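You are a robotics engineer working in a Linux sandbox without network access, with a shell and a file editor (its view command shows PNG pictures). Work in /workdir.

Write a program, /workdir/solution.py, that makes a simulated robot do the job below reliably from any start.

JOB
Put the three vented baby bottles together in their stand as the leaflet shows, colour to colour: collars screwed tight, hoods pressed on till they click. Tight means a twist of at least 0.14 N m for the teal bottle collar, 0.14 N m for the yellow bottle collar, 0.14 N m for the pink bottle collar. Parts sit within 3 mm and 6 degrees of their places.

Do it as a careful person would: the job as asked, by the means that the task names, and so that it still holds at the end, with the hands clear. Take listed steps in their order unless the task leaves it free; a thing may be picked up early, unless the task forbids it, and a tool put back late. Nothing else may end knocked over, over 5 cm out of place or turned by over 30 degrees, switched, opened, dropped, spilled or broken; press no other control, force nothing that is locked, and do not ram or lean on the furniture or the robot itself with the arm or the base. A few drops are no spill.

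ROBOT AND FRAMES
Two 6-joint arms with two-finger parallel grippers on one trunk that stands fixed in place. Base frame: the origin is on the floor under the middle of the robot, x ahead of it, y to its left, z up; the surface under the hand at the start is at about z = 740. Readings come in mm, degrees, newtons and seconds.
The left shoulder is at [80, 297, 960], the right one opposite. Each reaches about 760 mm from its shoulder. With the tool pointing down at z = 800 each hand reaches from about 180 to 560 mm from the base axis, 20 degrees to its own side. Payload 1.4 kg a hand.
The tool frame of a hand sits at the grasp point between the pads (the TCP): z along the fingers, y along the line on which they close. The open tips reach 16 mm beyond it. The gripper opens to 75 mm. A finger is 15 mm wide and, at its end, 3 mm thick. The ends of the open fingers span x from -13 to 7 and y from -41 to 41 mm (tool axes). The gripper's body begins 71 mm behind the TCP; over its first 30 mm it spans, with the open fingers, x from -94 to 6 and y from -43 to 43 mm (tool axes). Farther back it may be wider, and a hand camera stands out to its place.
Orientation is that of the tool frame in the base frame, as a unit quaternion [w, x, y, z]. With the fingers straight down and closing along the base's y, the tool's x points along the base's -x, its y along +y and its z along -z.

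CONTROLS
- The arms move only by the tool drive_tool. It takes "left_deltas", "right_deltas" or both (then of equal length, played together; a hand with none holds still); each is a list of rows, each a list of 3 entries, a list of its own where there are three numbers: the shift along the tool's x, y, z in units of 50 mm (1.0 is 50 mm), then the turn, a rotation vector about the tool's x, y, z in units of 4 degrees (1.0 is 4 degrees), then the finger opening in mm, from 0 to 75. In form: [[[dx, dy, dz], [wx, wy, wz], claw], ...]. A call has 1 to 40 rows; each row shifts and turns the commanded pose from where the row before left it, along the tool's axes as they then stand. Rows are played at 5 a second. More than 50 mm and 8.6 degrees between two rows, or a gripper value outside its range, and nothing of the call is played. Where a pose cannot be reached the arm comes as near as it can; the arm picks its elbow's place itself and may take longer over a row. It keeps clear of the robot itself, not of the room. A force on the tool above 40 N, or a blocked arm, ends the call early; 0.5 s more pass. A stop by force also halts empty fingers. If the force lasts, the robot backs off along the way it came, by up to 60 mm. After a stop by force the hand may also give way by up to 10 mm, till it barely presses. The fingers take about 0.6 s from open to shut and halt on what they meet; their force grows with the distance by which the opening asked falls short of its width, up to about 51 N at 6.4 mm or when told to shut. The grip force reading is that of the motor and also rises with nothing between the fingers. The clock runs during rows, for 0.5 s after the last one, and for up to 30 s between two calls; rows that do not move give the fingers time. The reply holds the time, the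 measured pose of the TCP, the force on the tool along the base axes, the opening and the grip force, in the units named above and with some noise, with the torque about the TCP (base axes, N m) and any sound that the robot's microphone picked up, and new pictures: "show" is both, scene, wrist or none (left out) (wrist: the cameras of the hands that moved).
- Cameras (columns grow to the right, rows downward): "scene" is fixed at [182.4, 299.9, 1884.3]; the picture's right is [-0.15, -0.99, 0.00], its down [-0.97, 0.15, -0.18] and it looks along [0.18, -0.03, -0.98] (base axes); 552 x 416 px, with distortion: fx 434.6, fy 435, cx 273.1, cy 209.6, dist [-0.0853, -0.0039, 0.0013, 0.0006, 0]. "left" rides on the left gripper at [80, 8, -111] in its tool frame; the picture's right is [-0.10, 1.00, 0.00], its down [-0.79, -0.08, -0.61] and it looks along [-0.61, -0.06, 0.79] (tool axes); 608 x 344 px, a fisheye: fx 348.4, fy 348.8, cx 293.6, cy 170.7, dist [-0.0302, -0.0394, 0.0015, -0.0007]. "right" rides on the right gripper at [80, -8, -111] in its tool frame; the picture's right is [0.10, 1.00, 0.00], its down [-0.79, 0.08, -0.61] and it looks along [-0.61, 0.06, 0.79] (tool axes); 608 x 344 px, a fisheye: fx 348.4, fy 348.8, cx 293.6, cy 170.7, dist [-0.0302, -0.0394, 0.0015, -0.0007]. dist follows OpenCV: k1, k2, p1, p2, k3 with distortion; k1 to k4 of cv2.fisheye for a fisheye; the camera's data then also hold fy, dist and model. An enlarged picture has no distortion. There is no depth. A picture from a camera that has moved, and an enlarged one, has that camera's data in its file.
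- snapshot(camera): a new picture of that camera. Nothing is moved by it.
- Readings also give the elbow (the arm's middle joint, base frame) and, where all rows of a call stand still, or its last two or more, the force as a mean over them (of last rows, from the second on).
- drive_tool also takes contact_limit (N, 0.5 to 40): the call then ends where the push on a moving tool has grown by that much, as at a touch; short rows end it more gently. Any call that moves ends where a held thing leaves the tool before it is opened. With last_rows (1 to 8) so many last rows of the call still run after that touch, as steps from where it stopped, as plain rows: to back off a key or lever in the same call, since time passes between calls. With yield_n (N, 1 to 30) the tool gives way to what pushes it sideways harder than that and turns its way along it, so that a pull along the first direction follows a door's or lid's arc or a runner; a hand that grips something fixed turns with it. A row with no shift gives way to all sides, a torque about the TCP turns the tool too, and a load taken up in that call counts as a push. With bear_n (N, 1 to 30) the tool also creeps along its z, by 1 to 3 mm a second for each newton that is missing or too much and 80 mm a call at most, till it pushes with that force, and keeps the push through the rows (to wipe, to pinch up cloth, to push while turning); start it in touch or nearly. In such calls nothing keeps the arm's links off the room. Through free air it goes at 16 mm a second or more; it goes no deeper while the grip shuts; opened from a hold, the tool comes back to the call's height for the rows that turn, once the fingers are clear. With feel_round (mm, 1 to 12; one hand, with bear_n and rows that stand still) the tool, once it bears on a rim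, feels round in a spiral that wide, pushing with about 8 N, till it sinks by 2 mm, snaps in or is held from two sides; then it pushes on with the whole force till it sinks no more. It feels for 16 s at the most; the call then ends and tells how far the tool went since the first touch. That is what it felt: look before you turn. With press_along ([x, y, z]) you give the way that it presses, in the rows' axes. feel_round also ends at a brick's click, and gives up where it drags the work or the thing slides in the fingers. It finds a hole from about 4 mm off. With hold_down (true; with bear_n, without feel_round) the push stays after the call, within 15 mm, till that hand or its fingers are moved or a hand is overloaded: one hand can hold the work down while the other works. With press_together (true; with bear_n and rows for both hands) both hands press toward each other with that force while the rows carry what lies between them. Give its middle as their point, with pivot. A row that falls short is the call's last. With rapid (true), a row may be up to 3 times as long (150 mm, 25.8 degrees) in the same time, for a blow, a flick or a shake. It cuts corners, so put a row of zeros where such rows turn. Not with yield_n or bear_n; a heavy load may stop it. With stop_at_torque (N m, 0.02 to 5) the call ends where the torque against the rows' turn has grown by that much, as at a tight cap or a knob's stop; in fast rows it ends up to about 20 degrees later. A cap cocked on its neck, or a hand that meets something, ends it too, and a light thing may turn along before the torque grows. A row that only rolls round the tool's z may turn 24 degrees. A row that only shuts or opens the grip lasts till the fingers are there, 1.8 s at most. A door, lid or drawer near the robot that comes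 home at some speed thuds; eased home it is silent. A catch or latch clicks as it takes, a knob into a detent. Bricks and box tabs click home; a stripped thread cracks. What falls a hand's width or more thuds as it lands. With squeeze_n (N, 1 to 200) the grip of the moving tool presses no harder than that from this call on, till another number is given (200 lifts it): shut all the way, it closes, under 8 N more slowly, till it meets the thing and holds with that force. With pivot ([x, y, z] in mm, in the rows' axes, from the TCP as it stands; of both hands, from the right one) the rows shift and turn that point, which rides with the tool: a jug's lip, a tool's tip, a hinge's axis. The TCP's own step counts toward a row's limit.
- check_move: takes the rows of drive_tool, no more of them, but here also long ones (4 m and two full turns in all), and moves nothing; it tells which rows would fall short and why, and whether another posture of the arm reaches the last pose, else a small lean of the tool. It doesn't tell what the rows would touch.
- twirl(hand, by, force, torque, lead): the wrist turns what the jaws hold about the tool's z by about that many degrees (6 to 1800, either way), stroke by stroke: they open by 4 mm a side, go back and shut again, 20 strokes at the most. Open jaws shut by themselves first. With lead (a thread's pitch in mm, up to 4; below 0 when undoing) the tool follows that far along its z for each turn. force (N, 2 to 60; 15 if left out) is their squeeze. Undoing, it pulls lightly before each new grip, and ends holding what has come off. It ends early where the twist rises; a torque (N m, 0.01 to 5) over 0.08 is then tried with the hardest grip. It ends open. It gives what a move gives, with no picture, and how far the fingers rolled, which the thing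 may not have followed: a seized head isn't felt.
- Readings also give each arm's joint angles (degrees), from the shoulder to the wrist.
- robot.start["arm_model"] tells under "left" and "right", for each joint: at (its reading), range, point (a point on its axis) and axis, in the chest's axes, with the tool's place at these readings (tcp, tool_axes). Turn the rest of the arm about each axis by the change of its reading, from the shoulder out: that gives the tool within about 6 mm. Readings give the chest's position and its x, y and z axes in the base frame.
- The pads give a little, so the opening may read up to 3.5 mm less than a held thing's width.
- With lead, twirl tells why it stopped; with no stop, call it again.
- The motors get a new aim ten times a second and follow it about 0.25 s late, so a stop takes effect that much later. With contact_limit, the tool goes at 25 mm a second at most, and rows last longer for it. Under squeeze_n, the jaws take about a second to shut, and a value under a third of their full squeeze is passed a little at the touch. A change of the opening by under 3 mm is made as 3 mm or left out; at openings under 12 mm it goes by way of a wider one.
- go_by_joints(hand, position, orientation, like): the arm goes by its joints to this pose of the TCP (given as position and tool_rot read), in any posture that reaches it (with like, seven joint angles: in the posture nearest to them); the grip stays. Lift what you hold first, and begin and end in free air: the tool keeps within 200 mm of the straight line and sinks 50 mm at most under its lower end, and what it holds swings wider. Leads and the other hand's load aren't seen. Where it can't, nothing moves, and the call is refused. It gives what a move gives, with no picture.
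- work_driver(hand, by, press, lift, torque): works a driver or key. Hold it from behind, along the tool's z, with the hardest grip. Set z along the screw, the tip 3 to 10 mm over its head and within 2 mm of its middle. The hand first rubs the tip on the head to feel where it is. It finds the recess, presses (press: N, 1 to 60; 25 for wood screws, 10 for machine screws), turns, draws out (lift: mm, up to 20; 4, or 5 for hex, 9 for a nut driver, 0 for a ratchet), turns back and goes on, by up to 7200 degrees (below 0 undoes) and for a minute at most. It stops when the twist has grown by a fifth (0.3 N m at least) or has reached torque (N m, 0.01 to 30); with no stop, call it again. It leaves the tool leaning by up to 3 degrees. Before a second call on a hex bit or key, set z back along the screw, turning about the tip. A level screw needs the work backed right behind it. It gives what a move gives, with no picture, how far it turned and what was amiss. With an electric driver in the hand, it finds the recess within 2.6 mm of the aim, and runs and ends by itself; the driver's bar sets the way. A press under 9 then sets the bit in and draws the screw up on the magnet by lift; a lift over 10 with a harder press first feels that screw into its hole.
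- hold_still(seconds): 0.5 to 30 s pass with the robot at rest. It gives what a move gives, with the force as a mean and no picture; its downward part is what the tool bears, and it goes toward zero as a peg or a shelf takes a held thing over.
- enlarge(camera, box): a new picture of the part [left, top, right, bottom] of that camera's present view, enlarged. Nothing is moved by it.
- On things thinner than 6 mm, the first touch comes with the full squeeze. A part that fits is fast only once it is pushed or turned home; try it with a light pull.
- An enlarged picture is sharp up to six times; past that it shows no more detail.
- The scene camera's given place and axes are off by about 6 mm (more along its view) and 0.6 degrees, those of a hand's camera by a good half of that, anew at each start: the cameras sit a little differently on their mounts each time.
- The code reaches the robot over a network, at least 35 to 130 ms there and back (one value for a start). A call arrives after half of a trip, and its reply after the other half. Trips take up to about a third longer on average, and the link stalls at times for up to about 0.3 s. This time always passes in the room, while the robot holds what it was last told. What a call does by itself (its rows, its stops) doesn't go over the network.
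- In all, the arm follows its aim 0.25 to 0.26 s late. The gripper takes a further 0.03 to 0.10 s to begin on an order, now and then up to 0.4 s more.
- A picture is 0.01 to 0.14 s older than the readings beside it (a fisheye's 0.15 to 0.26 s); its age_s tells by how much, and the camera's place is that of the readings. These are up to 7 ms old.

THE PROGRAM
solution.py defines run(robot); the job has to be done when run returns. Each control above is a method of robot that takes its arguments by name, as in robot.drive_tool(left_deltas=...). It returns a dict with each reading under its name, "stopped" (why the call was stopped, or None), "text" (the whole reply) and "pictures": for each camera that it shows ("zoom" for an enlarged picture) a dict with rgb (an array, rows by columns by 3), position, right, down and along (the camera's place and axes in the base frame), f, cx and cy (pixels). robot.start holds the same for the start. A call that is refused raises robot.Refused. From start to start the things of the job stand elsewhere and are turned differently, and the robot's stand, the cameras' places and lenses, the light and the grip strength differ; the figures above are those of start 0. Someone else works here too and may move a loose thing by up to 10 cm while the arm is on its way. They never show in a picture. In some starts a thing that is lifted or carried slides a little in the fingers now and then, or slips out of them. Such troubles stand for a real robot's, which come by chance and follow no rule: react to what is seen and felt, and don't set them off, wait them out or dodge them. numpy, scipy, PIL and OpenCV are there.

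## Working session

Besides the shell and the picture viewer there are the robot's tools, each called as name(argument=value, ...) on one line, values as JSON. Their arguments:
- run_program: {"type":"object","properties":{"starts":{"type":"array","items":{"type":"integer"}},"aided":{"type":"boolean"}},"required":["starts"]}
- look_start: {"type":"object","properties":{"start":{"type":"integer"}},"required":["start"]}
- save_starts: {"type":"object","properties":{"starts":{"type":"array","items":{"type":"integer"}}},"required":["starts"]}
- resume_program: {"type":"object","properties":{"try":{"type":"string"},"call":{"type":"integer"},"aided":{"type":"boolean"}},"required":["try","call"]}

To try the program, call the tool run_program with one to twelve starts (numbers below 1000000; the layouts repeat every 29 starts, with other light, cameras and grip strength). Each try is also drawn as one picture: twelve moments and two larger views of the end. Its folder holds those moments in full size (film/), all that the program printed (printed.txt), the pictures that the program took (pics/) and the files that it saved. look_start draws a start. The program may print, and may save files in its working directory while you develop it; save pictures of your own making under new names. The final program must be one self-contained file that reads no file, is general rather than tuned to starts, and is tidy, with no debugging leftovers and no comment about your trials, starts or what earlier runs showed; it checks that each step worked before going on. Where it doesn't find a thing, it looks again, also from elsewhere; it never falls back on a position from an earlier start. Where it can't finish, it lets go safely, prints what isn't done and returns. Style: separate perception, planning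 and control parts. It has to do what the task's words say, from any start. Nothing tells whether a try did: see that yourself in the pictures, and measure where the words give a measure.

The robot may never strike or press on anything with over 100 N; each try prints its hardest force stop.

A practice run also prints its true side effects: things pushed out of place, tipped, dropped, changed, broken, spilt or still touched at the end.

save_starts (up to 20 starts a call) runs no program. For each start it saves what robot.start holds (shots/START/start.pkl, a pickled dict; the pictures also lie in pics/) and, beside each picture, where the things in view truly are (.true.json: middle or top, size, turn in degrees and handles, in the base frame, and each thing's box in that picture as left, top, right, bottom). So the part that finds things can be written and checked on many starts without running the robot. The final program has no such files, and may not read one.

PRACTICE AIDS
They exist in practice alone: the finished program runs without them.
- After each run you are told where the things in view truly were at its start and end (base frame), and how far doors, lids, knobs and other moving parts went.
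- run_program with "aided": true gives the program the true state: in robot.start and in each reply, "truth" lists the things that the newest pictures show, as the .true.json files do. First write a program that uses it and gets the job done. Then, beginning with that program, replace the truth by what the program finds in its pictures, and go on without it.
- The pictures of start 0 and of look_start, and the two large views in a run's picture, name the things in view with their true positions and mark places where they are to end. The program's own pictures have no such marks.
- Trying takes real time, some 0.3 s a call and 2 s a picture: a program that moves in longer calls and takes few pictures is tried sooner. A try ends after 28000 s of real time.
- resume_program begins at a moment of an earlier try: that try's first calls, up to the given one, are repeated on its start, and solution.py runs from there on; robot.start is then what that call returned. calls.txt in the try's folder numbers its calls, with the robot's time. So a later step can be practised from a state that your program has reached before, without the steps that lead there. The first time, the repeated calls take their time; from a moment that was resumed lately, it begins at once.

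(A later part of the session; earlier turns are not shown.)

run_program(starts=[540223,120542,215059,602172,599117,556906,61698,551312])

```text
start 540223: the program ran to its end; ended at 1739 s after 833 calls; force stops 0; side effects: none; picture: runs/072_start540223/film.png
truly, at the start (base frame, mm): bottle stand middle [588.0, 97.0, 756.0], turned -84.0 degrees; teal vented bottle middle [480.0, 252.0, 794.0], turned -156.0 degrees; vent tube middle [515.0, 578.0, 799.0], turned -36.0 degrees; latex teat middle [426.0, 144.0, 760.0], turned 38.0 degrees; yellow vented bottle middle [370.0, 342.0, 794.0], turned -139.0 degrees; vent tube middle [589.0, 380.0, 783.0], turned 153.0 degrees; latex teat middle [330.0, 36.0, 760.0], turned -86.0 degrees; pink vented bottle middle [353.0, 440.0, 794.0], turned 91.0 degrees; vent tube middle [649.0, 476.0, 783.0], turned -46.0 degrees; latex teat middle [531.0, -114.0, 760.0], turned 89.0 degrees; teal bottle collar middle [373.0, -75.0, 750.0], turned 67.0 degrees; teal teat hood middle [605.0, -279.0, 762.0], turned 49.0 degrees; yellow bottle collar middle [340.0, 114.0, 750.0], turned 80.0 degrees; yellow teat hood middle [614.0, -150.0, 762.0], turned 119.0 degrees; pink bottle collar middle [367.0, -223.0, 750.0], turned -114.0 degrees; pink teat hood middle [513.0, -240.0, 762.0], turned -176.0 degrees
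truly, at the end (base frame, mm): bottle stand middle [588.0, 97.0, 756.0], turned -84.0 degrees; teal vented bottle middle [580.0, 177.0, 802.0], turned 144.0 degrees; vent tube middle [598.0, 18.0, 827.0], turned -168.0 degrees; latex teat middle [589.0, 98.0, 878.0], turned -52.0 degrees; yellow vented bottle middle [589.0, 98.0, 802.0], turned 114.0 degrees; vent tube middle [580.0, 177.0, 827.0], turned 103.0 degrees; latex teat middle [580.0, 177.0, 878.0], turned -112.0 degrees; pink vented bottle middle [597.0, 17.0, 802.0], turned -2.0 degrees; vent tube middle [589.0, 99.0, 827.0], turned -156.0 degrees; teal bottle collar middle [580.0, 177.0, 855.0], turned -112.0 degrees; teal teat hood middle [580.0, 177.0, 881.0], turned 108.0 degrees; yellow bottle collar middle [589.0, 98.0, 855.0], turned -123.0 degrees; yellow teat hood middle [589.0, 98.0, 881.0], turned 162.0 degrees; pink bottle collar middle [597.0, 17.0, 855.0], turned 32.0 degrees; pink teat hood middle [597.0, 17.0, 881.0], turned -152.0 degrees
All three bottles are put together.

start 120542: the program ran to its end; ended at 1966 s after 928 calls; force stops 0; side effects: none; picture: runs/072_start120542/film.png
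truly, at the start (base frame, mm): bottle stand middle [626.0, 160.0, 756.0], turned -84.0 degrees; teal vented bottle middle [454.0, 459.0, 794.0], turned 58.0 degrees; vent tube middle [479.0, 303.0, 783.0], turned 139.0 degrees; latex teat middle [412.0, -36.0, 760.0], turned 118.0 degrees; yellow vented bottle middle [391.0, 271.0, 794.0], turned 117.0 degrees; vent tube middle [481.0, 235.0, 783.0], turned 85.0 degrees; latex teat middle [519.0, 8.0, 760.0], turned 24.0 degrees; pink vented bottle middle [500.0, 376.0, 794.0], turned -2.0 degrees; vent tube middle [479.0, 598.0, 783.0], turned -130.0 degrees; latex teat middle [395.0, 144.0, 760.0], turned -105.0 degrees; teal bottle collar middle [413.0, -152.0, 750.0], turned 29.0 degrees; teal teat hood middle [565.0, -75.0, 762.0], turned 174.0 degrees; yellow bottle collar middle [485.0, 170.0, 750.0], turned -174.0 degrees; yellow teat hood middle [658.0, -37.0, 762.0], turned -155.0 degrees; pink bottle collar middle [750.0, -184.0, 750.0], turned -128.0 degrees; pink teat hood middle [418.0, -277.0, 762.0], turned 31.0 degrees
truly, at the end (base frame, mm): bottle stand middle [625.0, 160.0, 756.0], turned -84.0 degrees; teal vented bottle middle [617.0, 240.0, 802.0], turned -83.0 degrees; vent tube middle [618.0, 241.0, 827.0], turned 52.0 degrees; latex teat middle [618.0, 241.0, 878.0], turned 59.0 degrees; yellow vented bottle middle [624.0, 161.0, 802.0], turned 37.0 degrees; vent tube middle [635.0, 82.0, 827.0], turned 16.0 degrees; pink vented bottle middle [634.0, 81.0, 802.0], turned -97.0 degrees; vent tube middle [624.0, 161.0, 827.0], turned 126.0 degrees; latex teat middle [635.0, 82.0, 878.0], turned -174.0 degrees; teal bottle collar middle [617.0, 240.0, 855.0], turned 171.0 degrees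; teal teat hood middle [617.0, 240.0, 881.0], turned -156.0 degrees; yellow bottle collar middle [624.0, 161.0, 855.0], turned -51.0 degrees; yellow teat hood middle [624.0, 161.0, 881.0], turned -112.0 degrees; pink bottle collar middle [634.0, 81.0, 855.0], turned 46.0 degrees; pink teat hood middle [634.0, 81.0, 881.0], turned 91.0 degrees
All three bottles are put together.

start 215059: the program ran to its end; ended at 1406 s after 556 calls; force stops 0; side effects: none; picture: runs/072_start215059/film.png
truly, at the start (base frame, mm): bottle stand middle [421.0, 103.0, 756.0], turned -5.0 degrees; teal vented bottle middle [476.0, 573.0, 794.0], turned -157.0 degrees; vent tube middle [733.0, 425.0, 783.0], turned 113.0 degrees; latex teat middle [423.0, -29.0, 760.0], turned -16.0 degrees; yellow vented bottle middle [386.0, 232.0, 794.0], turned -164.0 degrees; vent tube middle [481.0, 224.0, 783.0], turned 50.0 degrees; latex teat middle [297.0, -119.0, 760.0], turned 69.0 degrees; pink vented bottle middle [477.0, 336.0, 794.0], turned -109.0 degrees; vent tube middle [441.0, 497.0, 783.0], turned 78.0 degrees; latex teat middle [375.0, -98.0, 760.0], turned 26.0 degrees; teal bottle collar middle [598.0, -196.0, 750.0], turned 80.0 degrees; teal teat hood middle [685.0, -298.0, 762.0], turned -87.0 degrees; yellow bottle collar middle [576.0, -121.0, 750.0], turned -13.0 degrees; yellow teat hood middle [590.0, -347.0, 762.0], turned 144.0 degrees; pink bottle collar middle [422.0, -322.0, 750.0], turned -51.0 degrees; pink teat hood middle [438.0, -190.0, 762.0], turned 84.0 degrees
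truly, at the end (base frame, mm): bottle stand middle [421.0, 103.0, 756.0], turned -5.0 degrees; teal vented bottle middle [342.0, 110.0, 802.0], turned 164.0 degrees; vent tube middle [744.0, 408.0, 752.0], turned 83.0 degrees; latex teat middle [423.0, -29.0, 760.0], turned -16.0 degrees; yellow vented bottle middle [422.0, 103.0, 802.0], turned -158.0 degrees; vent tube middle [502.0, 95.0, 827.0], turned 31.0 degrees; latex teat middle [297.0, -119.0, 760.0], turned 69.0 degrees; pink vented bottle middle [501.0, 95.0, 802.0], turned -139.0 degrees; vent tube middle [422.0, 103.0, 827.0], turned 24.0 degrees; latex teat middle [375.0, -98.0, 760.0], turned 26.0 degrees; teal bottle collar middle [598.0, -196.0, 750.0], turned 80.0 degrees; teal teat hood middle [685.0, -298.0, 762.0], turned -87.0 degrees; yellow bottle collar middle [576.0, -121.0, 750.0], turned -13.0 degrees; yellow teat hood middle [590.0, -347.0, 762.0], turned 144.0 degrees; pink bottle collar middle [422.0, -322.0, 750.0], turned -51.0 degrees; pink teat hood middle [438.0, -190.0, 762.0], turned 84.0 degrees
Trying again: the fingers missed the vent and stopped 0 mm apart.
Trying again: the vent is not where it was.
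Trying again: there is no way to take the vent where it seems to be.
Trying again: there is no way to take the vent where it seems to be.
Trying again: there is no way to take the vent where it seems to be.
Trying again: there is no way to take the vent where it seems to be.
Trying again: there is no way to take the vent where it seems to be.
Trying again: there is no way to take the vent where it seems to be.
Trying again: there is no way to take the vent where it seems to be.
Trying again: there is no way to take the vent where it seems to be.
Trying again: there is no way to take the vent where it seems to be.
Trying again: there is no way to take the vent where it seems to be.
Trying again: no vent is to be seen.
Trying again: there is no way to take the vent where it seems to be.
Trying again: there is no way to take the vent where it seems to be.
Trying again: there is no way to take the vent where it seems to be.
Trying again: there is no way to take the vent where it seems to be.
Trying again: there is no way to take the vent where it seems to be.
Trying again: there is no way to take the vent where it seems to be.
Trying again: no vent is to be seen.
Trying again: no vent is to be seen.
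Trying again: there is no way to take the vent where it seems to be.
Trying again: no vent is to be seen.
Trying again: the vent is not where it was.
Trying again: there is no way to take the vent where it seems to be.
Trying again: no vent is to be seen.
Stopping: the vents take too many tries.
Not done: teal vent, teal teat, yellow teat, pink teat, teal collar, yellow collar, pink collar, teal hood, yellow hood, pink hood.

start 602172: the program ran to its end; ended at 1571 s after 764 calls; force stops 0; side effects: none; picture: runs/072_start602172/film.png
truly, at the start (base frame, mm): bottle stand middle [499.0, -73.0, 756.0], turned -130.0 degrees; teal vented bottle middle [654.0, 292.0, 794.0], turned 163.0 degrees; vent tube middle [439.0, 311.0, 783.0], turned 28.0 degrees; latex teat middle [266.0, 127.0, 760.0], turned 101.0 degrees; yellow vented bottle middle [378.0, 178.0, 794.0], turned 15.0 degrees; vent tube middle [296.0, 324.0, 783.0], turned -78.0 degrees; latex teat middle [279.0, -277.0, 760.0], turned -63.0 degrees; pink vented bottle middle [509.0, 105.0, 794.0], turned 175.0 degrees; vent tube middle [235.0, 206.0, 783.0], turned -72.0 degrees; latex teat middle [289.0, -49.0, 760.0], turned -172.0 degrees; teal bottle collar middle [450.0, -310.0, 750.0], turned 67.0 degrees; teal teat hood middle [265.0, -362.0, 762.0], turned 52.0 degrees; yellow bottle collar middle [564.0, -260.0, 750.0], turned -35.0 degrees; yellow teat hood middle [605.0, -379.0, 762.0], turned 47.0 degrees; pink bottle collar middle [458.0, -451.0, 750.0], turned 15.0 degrees; pink teat hood middle [263.0, -198.0, 762.0], turned -3.0 degrees
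truly, at the end (base frame, mm): bottle stand middle [499.0, -73.0, 756.0], turned -131.0 degrees; teal vented bottle middle [551.0, -11.0, 802.0], turned 73.0 degrees; vent tube middle [552.0, -12.0, 827.0], turned -68.0 degrees; latex teat middle [552.0, -12.0, 878.0], turned -11.0 degrees; yellow vented bottle middle [499.0, -73.0, 802.0], turned -49.0 degrees; vent tube middle [445.0, -133.0, 827.0], turned 106.0 degrees; latex teat middle [445.0, -133.0, 878.0], turned -162.0 degrees; pink vented bottle middle [446.0, -133.0, 802.0], turned 108.0 degrees; vent tube middle [499.0, -72.0, 827.0], turned -167.0 degrees; latex teat middle [498.0, -72.0, 878.0], turned 116.0 degrees; teal bottle collar middle [551.0, -11.0, 855.0], turned -137.0 degrees; teal teat hood middle [551.0, -11.0, 881.0], turned 165.0 degrees; yellow bottle collar middle [499.0, -73.0, 855.0], turned 138.0 degrees; yellow teat hood middle [499.0, -73.0, 881.0], turned 77.0 degrees; pink bottle collar middle [446.0, -133.0, 855.0], turned 176.0 degrees; pink teat hood middle [446.0, -133.0, 881.0], turned -27.0 degrees
Trying again: the yellow hood is not to be seen in front of the hand.
All three bottles are put together.

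start 599117: the program ran to its end; ended at 1485 s after 703 calls; force stops 0; side effects: none; picture: runs/072_start599117/film.png
truly, at the start (base frame, mm): bottle stand middle [334.0, 43.0, 756.0], turned -96.0 degrees; teal vented bottle middle [318.0, 252.0, 794.0], turned 128.0 degrees; vent tube middle [557.0, 259.0, 783.0], turned -14.0 degrees; latex teat middle [318.0, -253.0, 760.0], turned -5.0 degrees; yellow vented bottle middle [332.0, 352.0, 794.0], turned 96.0 degrees; vent tube middle [375.0, 474.0, 783.0], turned -129.0 degrees; latex teat middle [525.0, -222.0, 760.0], turned 70.0 degrees; pink vented bottle middle [460.0, 233.0, 794.0], turned -101.0 degrees; vent tube middle [618.0, 408.0, 783.0], turned -70.0 degrees; latex teat middle [748.0, -180.0, 760.0], turned -108.0 degrees; teal bottle collar middle [526.0, -84.0, 750.0], turned -22.0 degrees; teal teat hood middle [296.0, -189.0, 762.0], turned -95.0 degrees; yellow bottle collar middle [647.0, -135.0, 750.0], turned 162.0 degrees; yellow teat hood middle [472.0, 37.0, 762.0], turned 179.0 degrees; pink bottle collar middle [425.0, -164.0, 750.0], turned 173.0 degrees; pink teat hood middle [431.0, -292.0, 762.0], turned 166.0 degrees
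truly, at the end (base frame, mm): bottle stand middle [333.0, 43.0, 756.0], turned -96.0 degrees; teal vented bottle middle [343.0, 122.0, 802.0], turned 15.0 degrees; vent tube middle [333.0, 44.0, 827.0], turned -104.0 degrees; yellow vented bottle middle [333.0, 44.0, 802.0], turned -23.0 degrees; vent tube middle [343.0, 123.0, 827.0], turned 107.0 degrees; pink vented bottle middle [324.0, -37.0, 802.0], turned 157.0 degrees; vent tube middle [324.0, -37.0, 827.0], turned 176.0 degrees; latex teat middle [324.0, -37.0, 878.0], turned -163.0 degrees; teal bottle collar middle [343.0, 122.0, 855.0], turned 134.0 degrees; teal teat hood middle [343.0, 122.0, 881.0], turned -103.0 degrees; yellow bottle collar middle [333.0, 44.0, 855.0], turned -29.0 degrees; yellow teat hood middle [333.0, 44.0, 881.0], turned 173.0 degrees; pink bottle collar middle [324.0, -37.0, 855.0], turned -28.0 degrees; pink teat hood middle [324.0, -37.0, 881.0], turned -123.0 degrees; vent drying holder middle [520.0, 420.0, 781.0], turned -90.0 degrees
All three bottles are put together.

start 556906: the program ran to its end; ended at 2090 s after 990 calls; force stops 0; side effects: none; picture: runs/072_start556906/film.png
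truly, at the start (base frame, mm): bottle stand middle [553.0, 74.0, 756.0], turned -80.0 degrees; teal vented bottle middle [706.0, 360.0, 794.0], turned -5.0 degrees; vent tube middle [378.0, 180.0, 783.0], turned -26.0 degrees; latex teat middle [618.0, -160.0, 760.0], turned 158.0 degrees; yellow vented bottle middle [448.0, 257.0, 794.0], turned 90.0 degrees; vent tube middle [470.0, 364.0, 783.0], turned 64.0 degrees; latex teat middle [368.0, -37.0, 760.0], turned 13.0 degrees; pink vented bottle middle [677.0, -21.0, 794.0], turned -100.0 degrees; vent tube middle [541.0, 443.0, 783.0], turned 36.0 degrees; latex teat middle [433.0, -415.0, 760.0], turned -60.0 degrees; teal bottle collar middle [502.0, -247.0, 750.0], turned -167.0 degrees; teal teat hood middle [532.0, -124.0, 762.0], turned 25.0 degrees; yellow bottle collar middle [447.0, -162.0, 750.0], turned -63.0 degrees; yellow teat hood middle [686.0, -268.0, 762.0], turned -160.0 degrees; pink bottle collar middle [525.0, -324.0, 750.0], turned 93.0 degrees; pink teat hood middle [357.0, -190.0, 762.0], turned -38.0 degrees
truly, at the end (base frame, mm): bottle stand middle [553.0, 74.0, 756.0], turned -80.0 degrees; teal vented bottle middle [538.0, 153.0, 802.0], turned -14.0 degrees; vent tube middle [567.0, -5.0, 827.0], turned -91.0 degrees; yellow vented bottle middle [553.0, 74.0, 802.0], turned 154.0 degrees; vent tube middle [538.0, 153.0, 827.0], turned 5.0 degrees; pink vented bottle middle [567.0, -6.0, 802.0], turned -115.0 degrees; vent tube middle [554.0, 73.0, 827.0], turned 65.0 degrees; latex teat middle [554.0, 74.0, 878.0], turned 59.0 degrees; teal bottle collar middle [538.0, 153.0, 855.0], turned 46.0 degrees; teal teat hood middle [538.0, 153.0, 881.0], turned 32.0 degrees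; yellow bottle collar middle [553.0, 74.0, 855.0], turned -95.0 degrees; yellow teat hood middle [553.0, 74.0, 881.0], turned -144.0 degrees; pink bottle collar middle [567.0, -6.0, 855.0], turned -116.0 degrees; pink teat hood middle [567.0, -6.0, 881.0], turned -58.0 degrees
Trying again: stopped in row 9 (left hand): the held thing left the tool; the commanded pose is now the measured one.
Trying again: the fingers missed the teat and stopped 0 mm apart.
Trying again: stopped in row 7 (left hand): the held thing left the tool; the commanded pose is now the measured one.
Trying again: something is in the hand's way.
Trying again: something is in the hand's way.
Trying again: something is in the hand's way.
Trying again: something is in the hand's way.
Trying again: something is in the hand's way.
All three bottles are put together.

start 61698: the program ran to its end; ended at 1373 s after 667 calls; force stops 0; side effects: none; picture: runs/072_start61698/film.png
truly, at the start (base frame, mm): bottle stand middle [440.0, 174.0, 756.0], turned -1.0 degrees; teal vented bottle middle [247.0, 331.0, 794.0], turned -114.0 degrees; vent tube middle [439.0, 510.0, 783.0], turned 39.0 degrees; latex teat middle [221.0, 64.0, 760.0], turned 53.0 degrees; yellow vented bottle middle [254.0, 444.0, 794.0], turned 22.0 degrees; vent tube middle [549.0, 452.0, 783.0], turned 44.0 degrees; latex teat middle [400.0, -268.0, 760.0], turned 134.0 degrees; pink vented bottle middle [338.0, 298.0, 794.0], turned 175.0 degrees; vent tube middle [564.0, 376.0, 783.0], turned 18.0 degrees; latex teat middle [322.0, -112.0, 760.0], turned 59.0 degrees; teal bottle collar middle [365.0, 29.0, 750.0], turned 45.0 degrees; teal teat hood middle [263.0, 138.0, 762.0], turned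 -173.0 degrees; yellow bottle collar middle [456.0, 14.0, 750.0], turned -162.0 degrees; yellow teat hood middle [493.0, -155.0, 762.0], turned 59.0 degrees; pink bottle collar middle [511.0, -75.0, 750.0], turned 96.0 degrees; pink teat hood middle [640.0, -224.0, 762.0], turned 27.0 degrees
truly, at the end (base frame, mm): bottle stand middle [440.0, 174.0, 756.0], turned -1.0 degrees; teal vented bottle middle [360.0, 176.0, 802.0], turned 113.0 degrees; vent tube middle [361.0, 176.0, 827.0], turned -114.0 degrees; yellow vented bottle middle [440.0, 175.0, 802.0], turned -103.0 degrees; vent tube middle [520.0, 174.0, 827.0], turned -47.0 degrees; latex teat middle [360.0, 176.0, 878.0], turned 103.0 degrees; pink vented bottle middle [520.0, 174.0, 802.0], turned 106.0 degrees; vent tube middle [441.0, 175.0, 827.0], turned -67.0 degrees; latex teat middle [520.0, 174.0, 878.0], turned 38.0 degrees; teal bottle collar middle [360.0, 176.0, 855.0], turned -170.0 degrees; teal teat hood middle [360.0, 176.0, 881.0], turned -95.0 degrees; yellow bottle collar middle [440.0, 175.0, 855.0], turned -24.0 degrees; yellow teat hood middle [440.0, 174.0, 881.0], turned 87.0 degrees; pink bottle collar middle [520.0, 174.0, 855.0], turned -97.0 degrees; pink teat hood middle [520.0, 174.0, 881.0], turned 67.0 degrees; vent drying holder middle [470.0, 370.0, 781.0], turned -90.0 degrees
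All three bottles are put together.

start 551312: the program ran to its end; ended at 1880 s after 678 calls; force stops 0; side effects: none; picture: runs/072_start551312/film.png
truly, at the start (base frame, mm): bottle stand middle [312.0, 150.0, 756.0], turned -98.0 degrees; teal vented bottle middle [342.0, 432.0, 794.0], turned -71.0 degrees; vent tube middle [554.0, 431.0, 799.0], turned -124.0 degrees; latex teat middle [454.0, -56.0, 760.0], turned -149.0 degrees; yellow vented bottle middle [437.0, 201.0, 794.0], turned -172.0 degrees; vent tube middle [582.0, 116.0, 783.0], turned 74.0 degrees; latex teat middle [280.0, -70.0, 760.0], turned 168.0 degrees; pink vented bottle middle [444.0, 296.0, 794.0], turned -175.0 degrees; vent tube middle [508.0, 162.0, 783.0], turned -49.0 degrees; latex teat middle [288.0, -288.0, 760.0], turned -22.0 degrees; teal bottle collar middle [436.0, 91.0, 750.0], turned 166.0 degrees; teal teat hood middle [334.0, -207.0, 762.0], turned 171.0 degrees; yellow bottle collar middle [362.0, -119.0, 750.0], turned -175.0 degrees; yellow teat hood middle [492.0, -254.0, 762.0], turned -4.0 degrees; pink bottle collar middle [411.0, -308.0, 750.0], turned 129.0 degrees; pink teat hood middle [550.0, 20.0, 762.0], turned 64.0 degrees
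truly, at the end (base frame, mm): bottle stand middle [311.0, 150.0, 756.0], turned -97.0 degrees; teal vented bottle middle [322.0, 229.0, 802.0], turned -108.0 degrees; vent tube middle [554.0, 431.0, 799.0], turned -124.0 degrees; latex teat middle [454.0, -56.0, 760.0], turned -149.0 degrees; yellow vented bottle middle [310.0, 150.0, 802.0], turned 169.0 degrees; vent tube middle [582.0, 116.0, 783.0], turned 74.0 degrees; latex teat middle [280.0, -70.0, 760.0], turned 168.0 degrees; pink vented bottle middle [483.0, 293.0, 796.0], turned -173.0 degrees; vent tube middle [508.0, 162.0, 783.0], turned -49.0 degrees; latex teat middle [288.0, -288.0, 760.0], turned -22.0 degrees; teal bottle collar middle [436.0, 91.0, 750.0], turned 166.0 degrees; teal teat hood middle [334.0, -207.0, 762.0], turned 171.0 degrees; yellow bottle collar middle [362.0, -119.0, 750.0], turned -175.0 degrees; yellow teat hood middle [492.0, -254.0, 762.0], turned -4.0 degrees; pink bottle collar middle [411.0, -308.0, 750.0], turned 129.0 degrees; pink teat hood middle [550.0, 20.0, 762.0], turned 64.0 degrees
Trying again: stopped in row 6 (left hand): the held thing left the tool; the commanded pose is now the measured one.
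Trying again: no bottle is to be seen.
Trying again: no bottle is to be seen.
Trying again: no bottle is to be seen.
Trying again: no bottle is to be seen.
Trying again: no bottle is to be seen.
Trying again: no bottle is to be seen.
Trying again: no bottle is to be seen.
Trying again: no bottle is to be seen.
Trying again: no bottle is to be seen.
Trying again: no bottle is to be seen.
Trying again: the pink bottle is not where it was.
Trying again: no bottle is to be seen.
Trying again: no bottle is to be seen.
Trying again: no bottle is to be seen.
Trying again: no bottle is to be seen.
Trying again: no bottle is to be seen.
Trying again: no bottle is to be seen.
Trying again: no bottle is to be seen.
Trying again: no bottle is to be seen.
Trying again: no bottle is to be seen.
Trying again: no bottle is to be seen.
Trying again: no bottle is to be seen.
Trying again: no bottle is to be seen.
Trying again: no bottle is to be seen.
Trying again: no bottle is to be seen.
Stopping: the bottles take too many tries.
Not done: pink bottle, teal vent, yellow vent, pink vent, teal teat, yellow teat, pink teat, teal collar, yellow collar, pink collar, teal hood, yellow hood, pink hood.
```

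```bash
cd /workdir && ls src && wc -l src/*.py && cat mk.sh dev.sh && ls tmp | head -80 && ls runs/072_start551312 && ls runs/072_start551312/pics | wc -l
```

```text
a_geometry.py
b_vision.py
c_finding.py
d_atlas.py
e_eyes.py
f_planning.py
g_control.py
h_job.py
   200 src/a_geometry.py
   364 src/b_vision.py
   309 src/c_finding.py
   163 src/d_atlas.py
   290 src/e_eyes.py
   373 src/f_planning.py
   191 src/g_control.py
   517 src/h_job.py
  2407 total
#!/bin/bash
cat "$@" > /workdir/solution.py && python3 -m py_compile /workdir/solution.py && echo built $(wc -l < /workdir/solution.py)
#!/bin/bash
cd /workdir && ./mk.sh src/[a-z]_*.py exp/trace.py
_o.png
a.png
a.txt
b.png
b.txt
ba.py
cal_040_start12.pkl
cal_040_start6.pkl
cal_040_start8.pkl
cal_040_start9.pkl
cal_042_start6.pkl
cols.pkl
e1.py
e2.py
e46.py
e47.py
e48.py
e49.py
e50.py
e51.py
ed1.py
ed2.py
ed3.py
ends16.png
err0.pkl
err_1.pkl
err_10.pkl
err_14.pkl
err_16.pkl
err_18.pkl
err_2.pkl
err_4.pkl
err_5.pkl
err_6.pkl
fing.py
fr.py
fr2.py
grip.py
k.py
k2.py
kin.py
kin2.py
layouts.pkl
m.jpg
m.png
m2.png
mem.txt
o.png
o1.txt
o2.txt
obs_1.pkl
obs_10.pkl
obs_14.pkl
obs_16.pkl
obs_18.pkl
obs_2.pkl
obs_4.pkl
obs_5.pkl
obs_6.pkl
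obs_66.pkl
off.py
p.png
plat.py
plat2.py
pose0.py
poses.pkl
r777.png
r777b.png
reg.py
reg2.py
relook.py
replay.py
retries.png
rev.py
sheet.png
sheet.py
sights.py
stats.py
stiff.py
sub.py
calls.txt
film
film.png
pics
printed.txt
solution.py
658
```

View /workdir/runs/072_start551312/film.png

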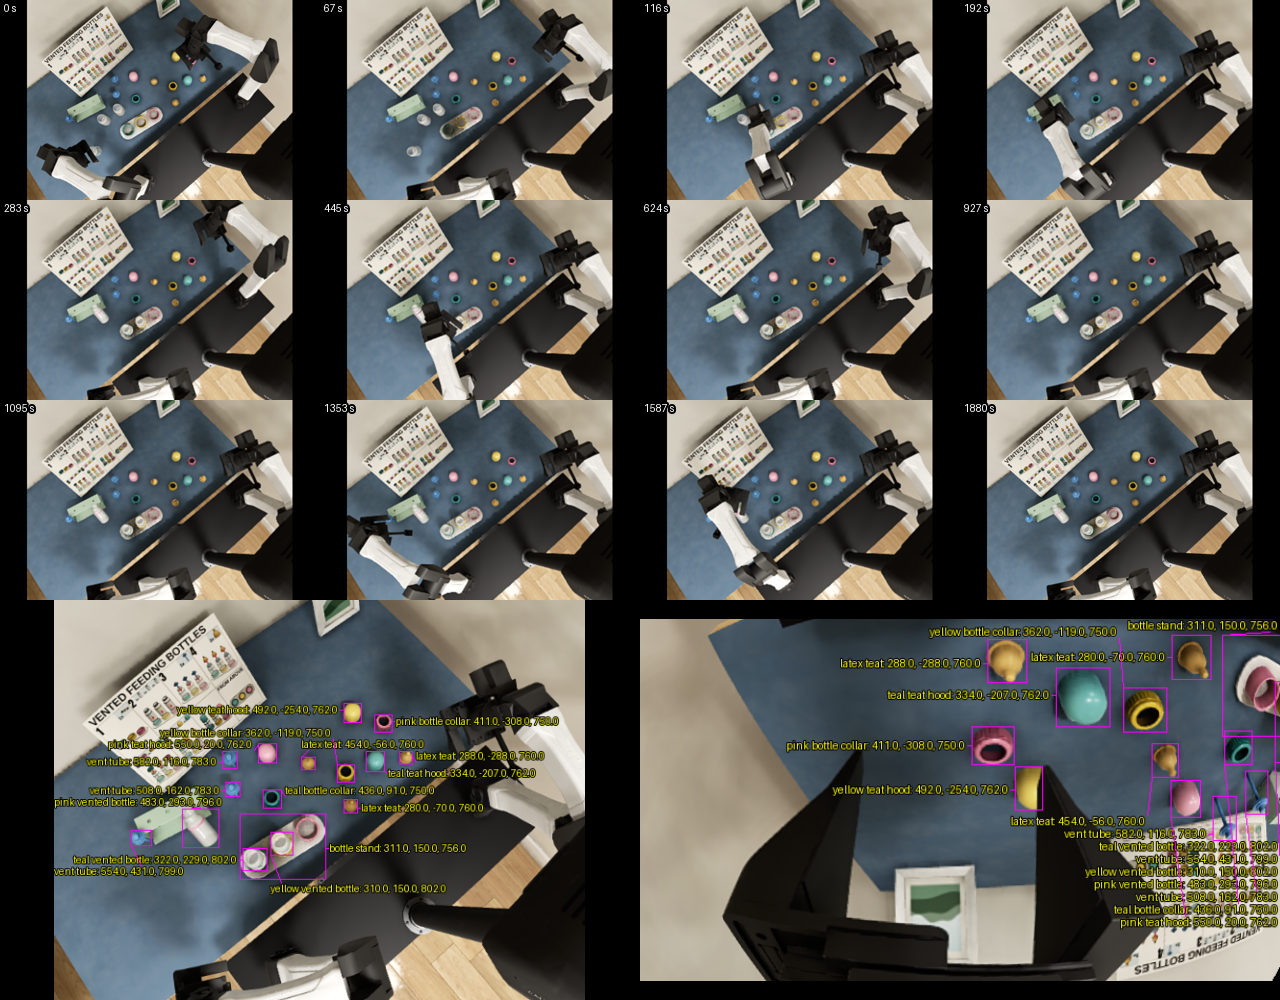

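View /workdir/runs/072_start215059/film.png

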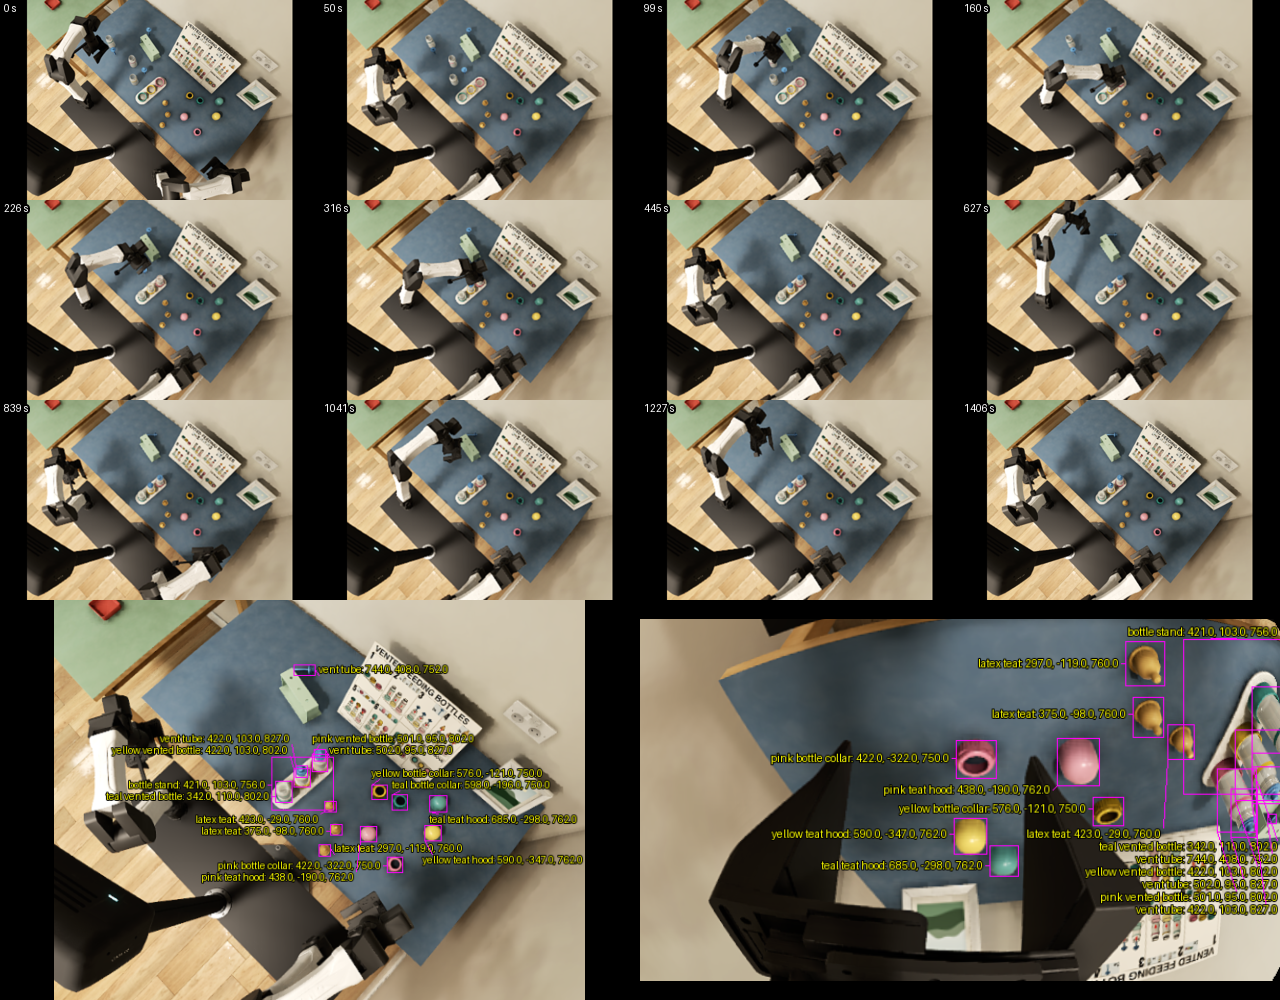

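```bash
cd /workdir && cat src/a_geometry.py src/g_control.py
```

```text
import collections
import contextlib
import copy
import functools
import itertools

import cv2
import numpy as np
from scipy.linalg import block_diag
from scipy.spatial.transform import Rotation

# ======================================================================================
# Geometry: rotations and the arms' kinematics. Lengths are in mm, angles in radians.
# ======================================================================================

TABLE = 740.0
UP = np.array([0.0, 0.0, 1.0])
DEG = np.pi / 180
SIDES = {"left": -1, "right": 1}
OTHER_SIDE = {"left": "right", "right": "left"}
POINTING_DOWN = np.diag([-1.0, 1.0, -1.0])
UPPER_ARM = 264.0
FOREARM = np.array([245.0, 0.0, 60.0])
WRIST_LINK = 74.0
WRIST_TO_TCP = np.array([44.0, 0.0, 166.3])
PINCH = np.array([1.5, 0.0, 11.0])
WIDEST = 75.0
JOINT_LOW = np.array([-110, -70, 27, -83, -80, -112]) * DEG
JOINT_HIGH = np.array([110, 110, 165, 84, 80, 112]) * DEG


def rot(axis, angle):
    """Rotation matrices about one of the three axes, for an angle or an array of angles."""
    i, j = (axis + 1) % 3, (axis + 2) % 3
    matrix = np.zeros(np.shape(angle) + (3, 3))
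    matrix[..., axis, axis] = 1
    matrix[..., i, i] = matrix[..., j, j] = np.cos(angle)
    matrix[..., j, i] = np.sin(angle)
    matrix[..., i, j] = -matrix[..., j, i]
    return matrix


rot_x, rot_y, rot_z = (functools.partial(rot, axis) for axis in range(3))


def turn(vector):
    """The rotation matrix of a rotation vector."""
    return cv2.Rodrigues(np.array(vector, float))[0]


def turn_of(matrix):
    """The rotation vector of a rotation matrix."""
    return Rotation.from_matrix(matrix).as_rotvec()


def unit(v):
    return v / (np.linalg.norm(v, axis=-1, keepdims=True) + 1e-12)


def swing(a, b):
    """The shortest rotation that takes direction a to direction b."""
    return turn(unit(np.cross(a, b) + [1e-9, 0, 0]) * angle_between(a, b))


def angle_between(a, b):
    return np.arctan2(np.linalg.norm(np.cross(a, b)), np.dot(a, b))


def heading(azimuth):
    return rot_z(azimuth)[..., 0]


def flat_distance(a, b):
    return float(np.hypot(a[0] - b[0], a[1] - b[1]))


def tool_axes(azimuth, lean):
    """The tool with its jaws closing level and its fingers leaning from plumb toward the azimuth."""
    return rot_z(azimuth) @ rot_y(-lean) @ POINTING_DOWN


def arm_base(side):
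    return np.array([60.0, -300.0 * SIDES[side], 960.0])


def link_axes(q):
    """The axes of the link between the pitch joint and the wrist point."""
    return rot_z(q[..., 0]) @ rot_y(q[..., 1:4].sum(-1) - np.pi)


def skeleton(side, q):
    """Shoulder, elbow, pitch joint, wrist point, TCP and tool axes of the ideal arm."""
    link, q = link_axes(q), np.moveaxis(q, -1, 0)
    plane = rot_z(q[0])
    shoulder = arm_base(side) + plane[..., 0] * 20
    elbow = shoulder + (plane @ rot_y(q[1]))[..., 2] * UPPER_ARM
    pitch_joint = elbow + plane @ rot_y(q[1] + q[2] - np.pi / 2) @ FOREARM
    wrist = pitch_joint - link[..., 2] * WRIST_LINK
    axes = link @ rot_x(-q[4]) @ rot_z(-q[5]) @ POINTING_DOWN
    return shoulder, elbow, pitch_joint, wrist, wrist + axes @ WRIST_TO_TCP, axes


def forward(side, q):
    return skeleton(side, q)[4:]


def inverse(side, tcp, axes):
    """Joint angles of the ideal arm with its elbow up; not a number beyond its reach."""
    wrist = tcp - axes @ WRIST_TO_TCP - arm_base(side)
    azimuth = np.arctan2(wrist[..., 1], wrist[..., 0])
    hand = rot_z(-azimuth) @ axes @ POINTING_DOWN
    pitch, sway = np.arctan2(hand[..., 0, 2], hand[..., 2, 2]), np.arcsin(np.clip(hand[..., 1, 2], -1, 1))
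    rolled = rot_x(sway) @ rot_y(-pitch) @ hand
    out = np.hypot(wrist[..., 0], wrist[..., 1]) + np.sin(pitch) * WRIST_LINK - 20
    up = wrist[..., 2] + np.cos(pitch) * WRIST_LINK
    cosine = (UPPER_ARM ** 2 + out ** 2 + up ** 2 - FOREARM @ FOREARM) / (2 * UPPER_ARM * np.hypot(out, up))
    shoulder = np.arctan2(out, up) - np.arccos(np.where(np.abs(cosine) < 1, cosine, np.nan))
    forearm = np.arctan2(np.cos(shoulder) * UPPER_ARM - up, out - np.sin(shoulder) * UPPER_ARM)
    elbow = forearm + np.arctan2(FOREARM[2], FOREARM[0]) + np.pi / 2 - shoulder
    return np.stack([azimuth, shoulder, elbow, pitch + np.pi - shoulder - elbow, sway,
                     -np.arctan2(rolled[..., 1, 0], rolled[..., 0, 0])], -1)


def freedom(q):
    """How far the joint nearest to one of its limits is from it; negative where there are no such angles."""
    return np.nan_to_num(np.minimum(q - JOINT_LOW, JOINT_HIGH - q).min(-1), nan=-1)


def jacobian(side, q, point=None):
    """How a point riding with the tool (rows 0-2) and the tool's turn (rows 3-5) follow the joints."""
    shoulder, elbow, pitch_joint, wrist, tcp, axes = skeleton(side, q)
    across = rot_z(q[0])[:, 1]
    joint_axes = np.array([UP, across, across, across, -link_axes(q)[:, 0], axes[:, 2]])
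    pivots = np.array([arm_base(side), shoulder, elbow, pitch_joint, wrist, wrist])
    return np.vstack([np.cross(joint_axes, (tcp if point is None else point) - pivots).T, joint_axes.T])


def weight_torques(side, q):
    """Roughly the torque (N m) with which the arm's own weight loads each joint."""
    shoulder, elbow, pitch_joint, wrist, _, axes = skeleton(side, q)
    masses = np.array([1.5, 1.0, 0.45, 1.1])
    centres = np.stack([(shoulder + elbow) / 2, (elbow + pitch_joint) / 2, wrist, wrist + 70 * axes[..., 2]], -2)
    plane, torques = rot_z(q[..., 0]), np.zeros(q.shape)
    for k, pivot in enumerate((shoulder, elbow, pitch_joint)):
        torques[..., k + 1] = ((centres[..., k:, :] - pivot[..., None, :]) @ plane)[..., 0] @ masses[k:]
    torques[..., 4] = -70 * masses[3] * np.sin(q[..., 4]) * np.cos(q[..., 1:4].sum(-1) - np.pi)
    return torques * 9.81e-3


class ArmModel:
    """Where an arm and its camera truly are for given motor readings.

    The errors: 6 joint offsets, 4 flexes under weight, 6 plays, the base's shift (3) and tilt (2),
    and the camera mount's shift (3) and turn (3).
    """

    OFFSET, FLEX, PLAY = slice(0, 6), slice(6, 10), slice(10, 16)
    SHIFT, TILT, MOUNT = slice(16, 19), slice(19, 21), slice(21, 27)
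    EXPECTED = np.r_[np.zeros(6), np.array([0, 0, 0.25, 1.4]) * DEG,
                     np.array([0.11, 0.08, 0.02, 0.04, 0.18, 0.07]) * DEG, 0, 0, 0, 0, -0.8 * DEG, np.zeros(6)]
    SPREAD = np.r_[np.array([1.5, 1.5, 1.5, 3, 3, 3, 0.06, 0.1, 0.4, 0.8]) * DEG, np.full(6, 0.06 * DEG),
                   12, 12, 5, 0.7 * DEG, 0.7 * DEG, 4, 3, 4, np.full(3, 0.4 * DEG)]

    def __init__(self, side, errors=None):
        self.side = side
        self.errors = self.EXPECTED.copy() if errors is None else errors
        s = SIDES[side]
        u, _, v = np.linalg.svd(np.array([[0.098 * s, 0.995, 0], [-0.787, 0.078 * s, -0.612],
                                          [-0.609, 0.06 * s, 0.791]]).T)
        self.nominal_mount = np.array([80.5, -8.0 * s, -111.0]), u @ v

    def bend(self, q, slack):
        e = self.errors
        return e[self.OFFSET] + np.r_[0, e[self.FLEX], 0] * weight_torques(self.side, q) - e[self.PLAY] * slack

    def mount(self):
        e = self.errors[self.MOUNT]
        return self.nominal_mount[0] + e[:3], turn(e[3:]) @ self.nominal_mount[1]

    def shift(self, q):
        """The base's shift as it shows at the hand: along a stretched arm only so much of it does."""
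        along = (rot_z(q[..., 0]) @ rot_y(q[..., 1] + q[..., 2] / 2 - 7 * DEG))[..., 2]
        outward, most = along @ self.errors[self.SHIFT], 39 * np.sin(q[..., 2] / 2 - 9 * DEG)
        return self.errors[self.SHIFT] + along * (np.clip(outward, -most, most) - outward)[..., None]

    def tool(self, q, slack=0):
        tcp, axes = forward(self.side, q + self.bend(q, slack))
        base, tilt = arm_base(self.side), turn(np.r_[self.errors[self.TILT], 0])
        return base + self.shift(q) + (tcp - base) @ tilt.T, tilt @ axes

    def camera(self, q, slack=0):
        (tcp, axes), (place, view) = self.tool(q, slack), self.mount()
        return tcp + axes @ place, axes @ view

    def joints(self, tcp, axes, slack=0):
        """The readings at which the tool truly has this pose."""
        base, tilt, q = arm_base(self.side), turn(np.r_[self.errors[self.TILT], 0]), JOINT_HIGH
        for _ in range(3):
            q = inverse(self.side, base + (tcp - base - self.shift(q)) @ tilt, tilt.T @ axes)
        return q - self.bend(q - self.errors[self.OFFSET], slack)


# ======================================================================================
# Control, part 1: two soft arms with friction in their joints.
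# ======================================================================================

class Rig:
    """The link to the robot: keeps both arms' readings up to date and notes what is heard."""

    def __init__(self, robot, models):
        self.robot, self.heard, self.thudded = robot, "", False
        self.arms = {side: Arm(self, models[side], robot.start) for side in SIDES}

    def drive(self, arm, rows, **options):
        try:
            reply = self.robot.drive_tool(**{arm.side + "_deltas": rows}, **options)
        except self.robot.Refused as refusal:
            raise Setback("a move was refused") from refusal
        sounds = " ".join(line for line in reply["text"].splitlines() if line.startswith("heard"))
        self.heard, self.thudded = self.heard + sounds, self.thudded or "thud" in sounds
        for each in self.arms.values():
            each.read(reply)
        if reply["stopped"] or "out of reach" in reply["text"]:
            self.aim_anew(reply)
            raise Setback(reply["stopped"] or "the arm can't get there")

    def aim_anew(self, reply):
        """After a call that has ended early, the rows go on from where the hands are."""
        for side, arm in self.arms.items():
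            if reply["stopped"] or f"{side} hand out of reach" in reply["text"]:
                arm.aim = forward(side, arm.q)
            if f"{side} hand out of reach" in reply["text"]:
                with contextlib.suppress(self.robot.Refused):
                    arm.read(self.robot.go_by_joints(hand=side, position=reply[side + "_position"],
                                                     orientation=reply[side + "_tool_rot"]))


class Arm:
    """Drives one arm in joint space. Each joint's aim leads the joint by what its friction takes."""

    STIFFNESS = np.array([80.0, 80.0, 80.0, 10.0, 10.0, 10.0])
    FRICTION = np.array([0.45, 0.55, 0.98, 1.14, 0.95, 0.9]) * DEG
    FRICTION_BY_LOAD = np.array([0, 0.12, 0, 0.11, 0, 0]) * DEG
    SAG = np.array([0, -0.32, -0.15, -0.03, 0, 0]) * DEG
    LAG = np.array([0, 0, 0, 0.09, 0.09, 0.09])
    LEAST_STEP = np.array([0.03, 0.03, 0.03, 0.06, 0.08, 0.15]) * DEG
    PLAY = 0.12 * DEG
    SCATTER = np.array([0.1, 0.17, 0.25, 0.25, 0.2, 0.15]) * DEG
    DRIFT = np.r_[np.full(3, 0.45), np.full(3, 0.06 * DEG)]
    FINE = [0, 1, 3]
    RUN_UP = np.array([0.45, -1.2, 0, -1.0, 0, 0]) * DEG
    WRIST_GIVE = 1.0 * DEG

    def __init__(self, rig, model, readings):
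        self.rig, self.side, self.model = rig, model.side, model
        self.read(readings)
        self.aim, self.claw = forward(self.side, self.q), self.gap
        self.slack, self.held, self.taken = np.zeros(6), None, None

    def read(self, reply):
        side, s = self.side, SIDES[self.side]
        j = reply[side + "_joint angles"]
        q = np.array([s * j[0], j[1], j[3], j[4], s * (j[5] - 90), s * j[6]]) * DEG
        shifts = jacobian(side, q)[:3]
        missing = np.array(reply[side + "_position"]) - forward(side, q)[0]
        self.q = q + shifts.T @ np.linalg.solve(shifts @ shifts.T + np.eye(3) * (0.2 / (0.03 * DEG)) ** 2, missing)
        self.gap = float(np.clip(reply[side + "_finger_gap"], 0, WIDEST))
        self.moment = np.array(reply[side + "_moment"])

    def pose(self):
        return self.model.tool(self.q, self.slack)

    def where(self, spot):
        """Where a spot that rides with the tool is."""
        tcp, axes = self.pose()
        return tcp + axes @ spot

    def play(self, aims):
        """Sends joint aims as rows of tool steps, one aim to a row unless the step is too long."""
        rows, poses = [], []
        tcp, axes = self.aim
        for goal, goal_axes in zip(*forward(self.side, np.array(aims))):
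            shift, spin = goal - tcp, turn_of(axes.T @ goal_axes)
            parts = int(max(np.linalg.norm(shift) / 49, np.linalg.norm(spin) / (8.5 * DEG))) + 1
            for _ in range(parts):
                rows.append([(axes.T @ shift / parts / 50).tolist(), (spin / parts / (4 * DEG)).tolist(), self.claw])
                tcp, axes = tcp + shift / parts, axes @ turn(spin / parts)
                poses.append((tcp, axes))
        for first in range(0, len(rows), 40):
            self.rig.drive(self, rows[first:first + 40])
            self.aim = poses[first:first + 40][-1]

    def follow(self, path, push=0.0, free=False):
        """Takes the joints along a path, a point to a row: through free air, or pushing down with some force."""
        if (freedom(np.array(path)) < min(freedom(self.q), 0) - 2 * DEG).any():
            raise Setback("the way leads out of reach")
        aims, leads, start, at, way = [], [], self.q, self.q, np.zeros(6)
        for q, force in zip(path, np.broadcast_to(push, len(path))):
            going = np.abs(q - at) > self.LEAST_STEP
            way, step = np.where(going, np.sign(q - at), way), np.where(going, q - at, 0)
            at, self.slack = at + step, np.clip(self.slack + step / self.PLAY, -1, 1)
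            tcp, axes = forward(self.side, q)
            load = jacobian(self.side, q, tcp + axes @ PINCH)[2] * -force / 1000
            aims.append(at + self.SAG + load / self.STIFFNESS)
            leads.append(way * (self.FRICTION + self.FRICTION_BY_LOAD * np.abs(weight_torques(self.side, q))))
        speeds = np.gradient(np.array([self.q, *path, path[-1]]), 0.2, axis=0)[1:-1]
        self.play([*(np.array(aims) + leads + speeds * self.LAG), *(aims[-1] + k * leads[-1] for k in (1, 0.5))])
        if free:
            self.trim(path[-1], (way != 0) | (np.abs(self.q - start) > self.SCATTER))

    def trim(self, goal, moved):
        """The pose that the rows add up to drifts from the one reckoned here; what the joints miss by tells how far."""
        rates = (np.linalg.inv(jacobian(self.side, self.q)) * self.DRIFT / self.SCATTER[:, None])[moved]
        misses = np.clip((self.q - goal) / self.SCATTER, -3.5, 3.5)[moved]
        drift = self.DRIFT * np.linalg.solve(rates.T @ rates + np.eye(6), rates.T @ misses)
        self.aim = self.aim[0] + drift[:3], turn(drift[3:]) @ self.aim[1]

    def travel(self, path, pace=34.0, **manner):
        """Goes along a fine path of joint angles at about pace mm to a row, starting and ending gently."""
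        path = np.array([self.q, *path])
        tcps, axes = forward(self.side, path)
        turns = np.arccos(np.clip(((axes[1:] * axes[:-1]).sum((1, 2)) - 1) / 2, -1, 1))
        steps = np.max([np.linalg.norm(np.diff(tcps, axis=0), axis=1) / pace, turns / (6 * DEG),
                        np.abs(np.diff(path[:, 1:4], axis=0)).max(1) / (5 * DEG)], axis=0)
        lengths = np.r_[0, np.cumsum(np.nan_to_num(steps))]
        count = int(lengths[-1] + 4)
        speed = np.minimum(np.minimum(np.arange(count) + 1, (count - np.arange(count)) ** 2 / 5), 3)
        marks = lengths[-1] * np.cumsum(speed) / speed.sum()
        self.follow(np.array([np.interp(marks, lengths, angles) for angles in path.T]).T, **manner)

    def rise(self, turns):
        """Turns the joints slowly by these angles, as far as their limits allow."""
        self.travel(np.clip(np.linspace(self.q, self.q + turns, 4)[1:], JOINT_LOW + DEG, JOINT_HIGH - DEG), pace=14)

    def glide(self, tcp, axes, pace=12.0):
        """Takes the pinch point along a straight line; where it must, the tool leans outward to stay within reach."""
        start, start_axes = self.where(PINCH), self.pose()[1]
        share = np.linspace(0, 1, 9)[1:, None]
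        turns = Rotation.from_rotvec(share * turn_of(axes @ start_axes.T)).as_matrix() @ start_axes
        leans = (rot_z(self.q[0]) @ rot_y(np.arange(20) * -DEG) @ rot_z(-self.q[0]))[:, None] @ turns
        slack = np.clip(self.slack + np.nan_to_num(self.model.joints(tcp, axes) - self.q) / self.PLAY, -1, 1)
        q = self.model.joints(start + (tcp + axes @ PINCH - start) * share - leans @ PINCH, leans, slack)
        self.travel(q[(freedom(q) > DEG).argmax(0), np.arange(len(share))], pace)

    def fine_step(self, spot, goal):
        """The turns of base, shoulder and pitch joint that take a spot of the tool to a goal, and their levers."""
        step, levers = np.zeros((2, 6))
        for _ in range(3):
            tcp, axes = self.model.tool(self.q + step, self.slack)
            point = forward(self.side, self.q + step)[0] + axes @ spot
            rates = jacobian(self.side, self.q + step, point)[:3, self.FINE]
            step[self.FINE] += np.linalg.solve(rates, goal - tcp - axes @ spot)
            levers[self.FINE] = np.linalg.norm(rates, axis=0)
        return step, levers

    def settle(self, spot, goal, across, height=np.inf):
        """Repeats a short run-up with each joint that friction has left off its mark; tells whether any was.

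        With no tolerance in height the shoulder stays, so that sinking is all that is left to do.
        A wrist that gives way shows that the hand has met something; it is then pushed no farther.
        """
        steer, wrist = np.zeros(6), self.q[4:]
        for attempt in range(8):
            step, levers = self.fine_step(spot, goal)
            off = np.abs(step) * levers > [across, height, 1, across, 1, 1]
            touching = np.abs(self.q[4:] - wrist).max() > self.WRIST_GIVE
            if touching and (off * np.abs(step) * levers).max() > 6:
                raise Setback("something is in the hand's way")
            if touching or not off.any():
                break
            steer += 0.3 * step * off * (attempt > 0)
            play = (-np.sign(self.RUN_UP) - self.slack) * self.model.errors[ArmModel.PLAY]
            stroke = np.outer((0.7, 1, 1, 0.6, 0.3, 0.1, 0), self.RUN_UP)
            self.follow(self.q + off * (step + play + steer + stroke), free=True)
        return attempt > 0

    def sink(self, spot, height):
        """Lowers a spot of the tool to a height by the shoulder alone, which keeps it on a known arc."""
        step = np.zeros(6)
        step[1] = (height - self.where(spot)[2]) / jacobian(self.side, self.q, self.where(spot))[2, 1]
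        self.follow([self.q + k * step for k in (0.25, 0.5, 0.7, 0.85, 0.95, 1)])

    def orbit(self, centre, axis, angle, push=0.0, advance=0.0, start=None):
        """Turns the hand clockwise round an axis through its pinch point, from its present axes or from start."""
        share = np.linspace(0, 1, int(abs(angle) / (5 * DEG)) + 2)[1:, None]
        axes = Rotation.from_rotvec(-share * angle * axis).as_matrix() @ (self.pose()[1] if start is None else start)
        self.travel(self.model.joints(centre - share * advance * axis - axes @ PINCH, axes), push=push)

    def grip(self, opening, squeeze=None):
        self.claw = float(min(opening, WIDEST))
        self.rig.drive(self, [[[0, 0, 0], [0, 0, 0], self.claw]] * 2, **({"squeeze_n": squeeze} if squeeze else {}))
```

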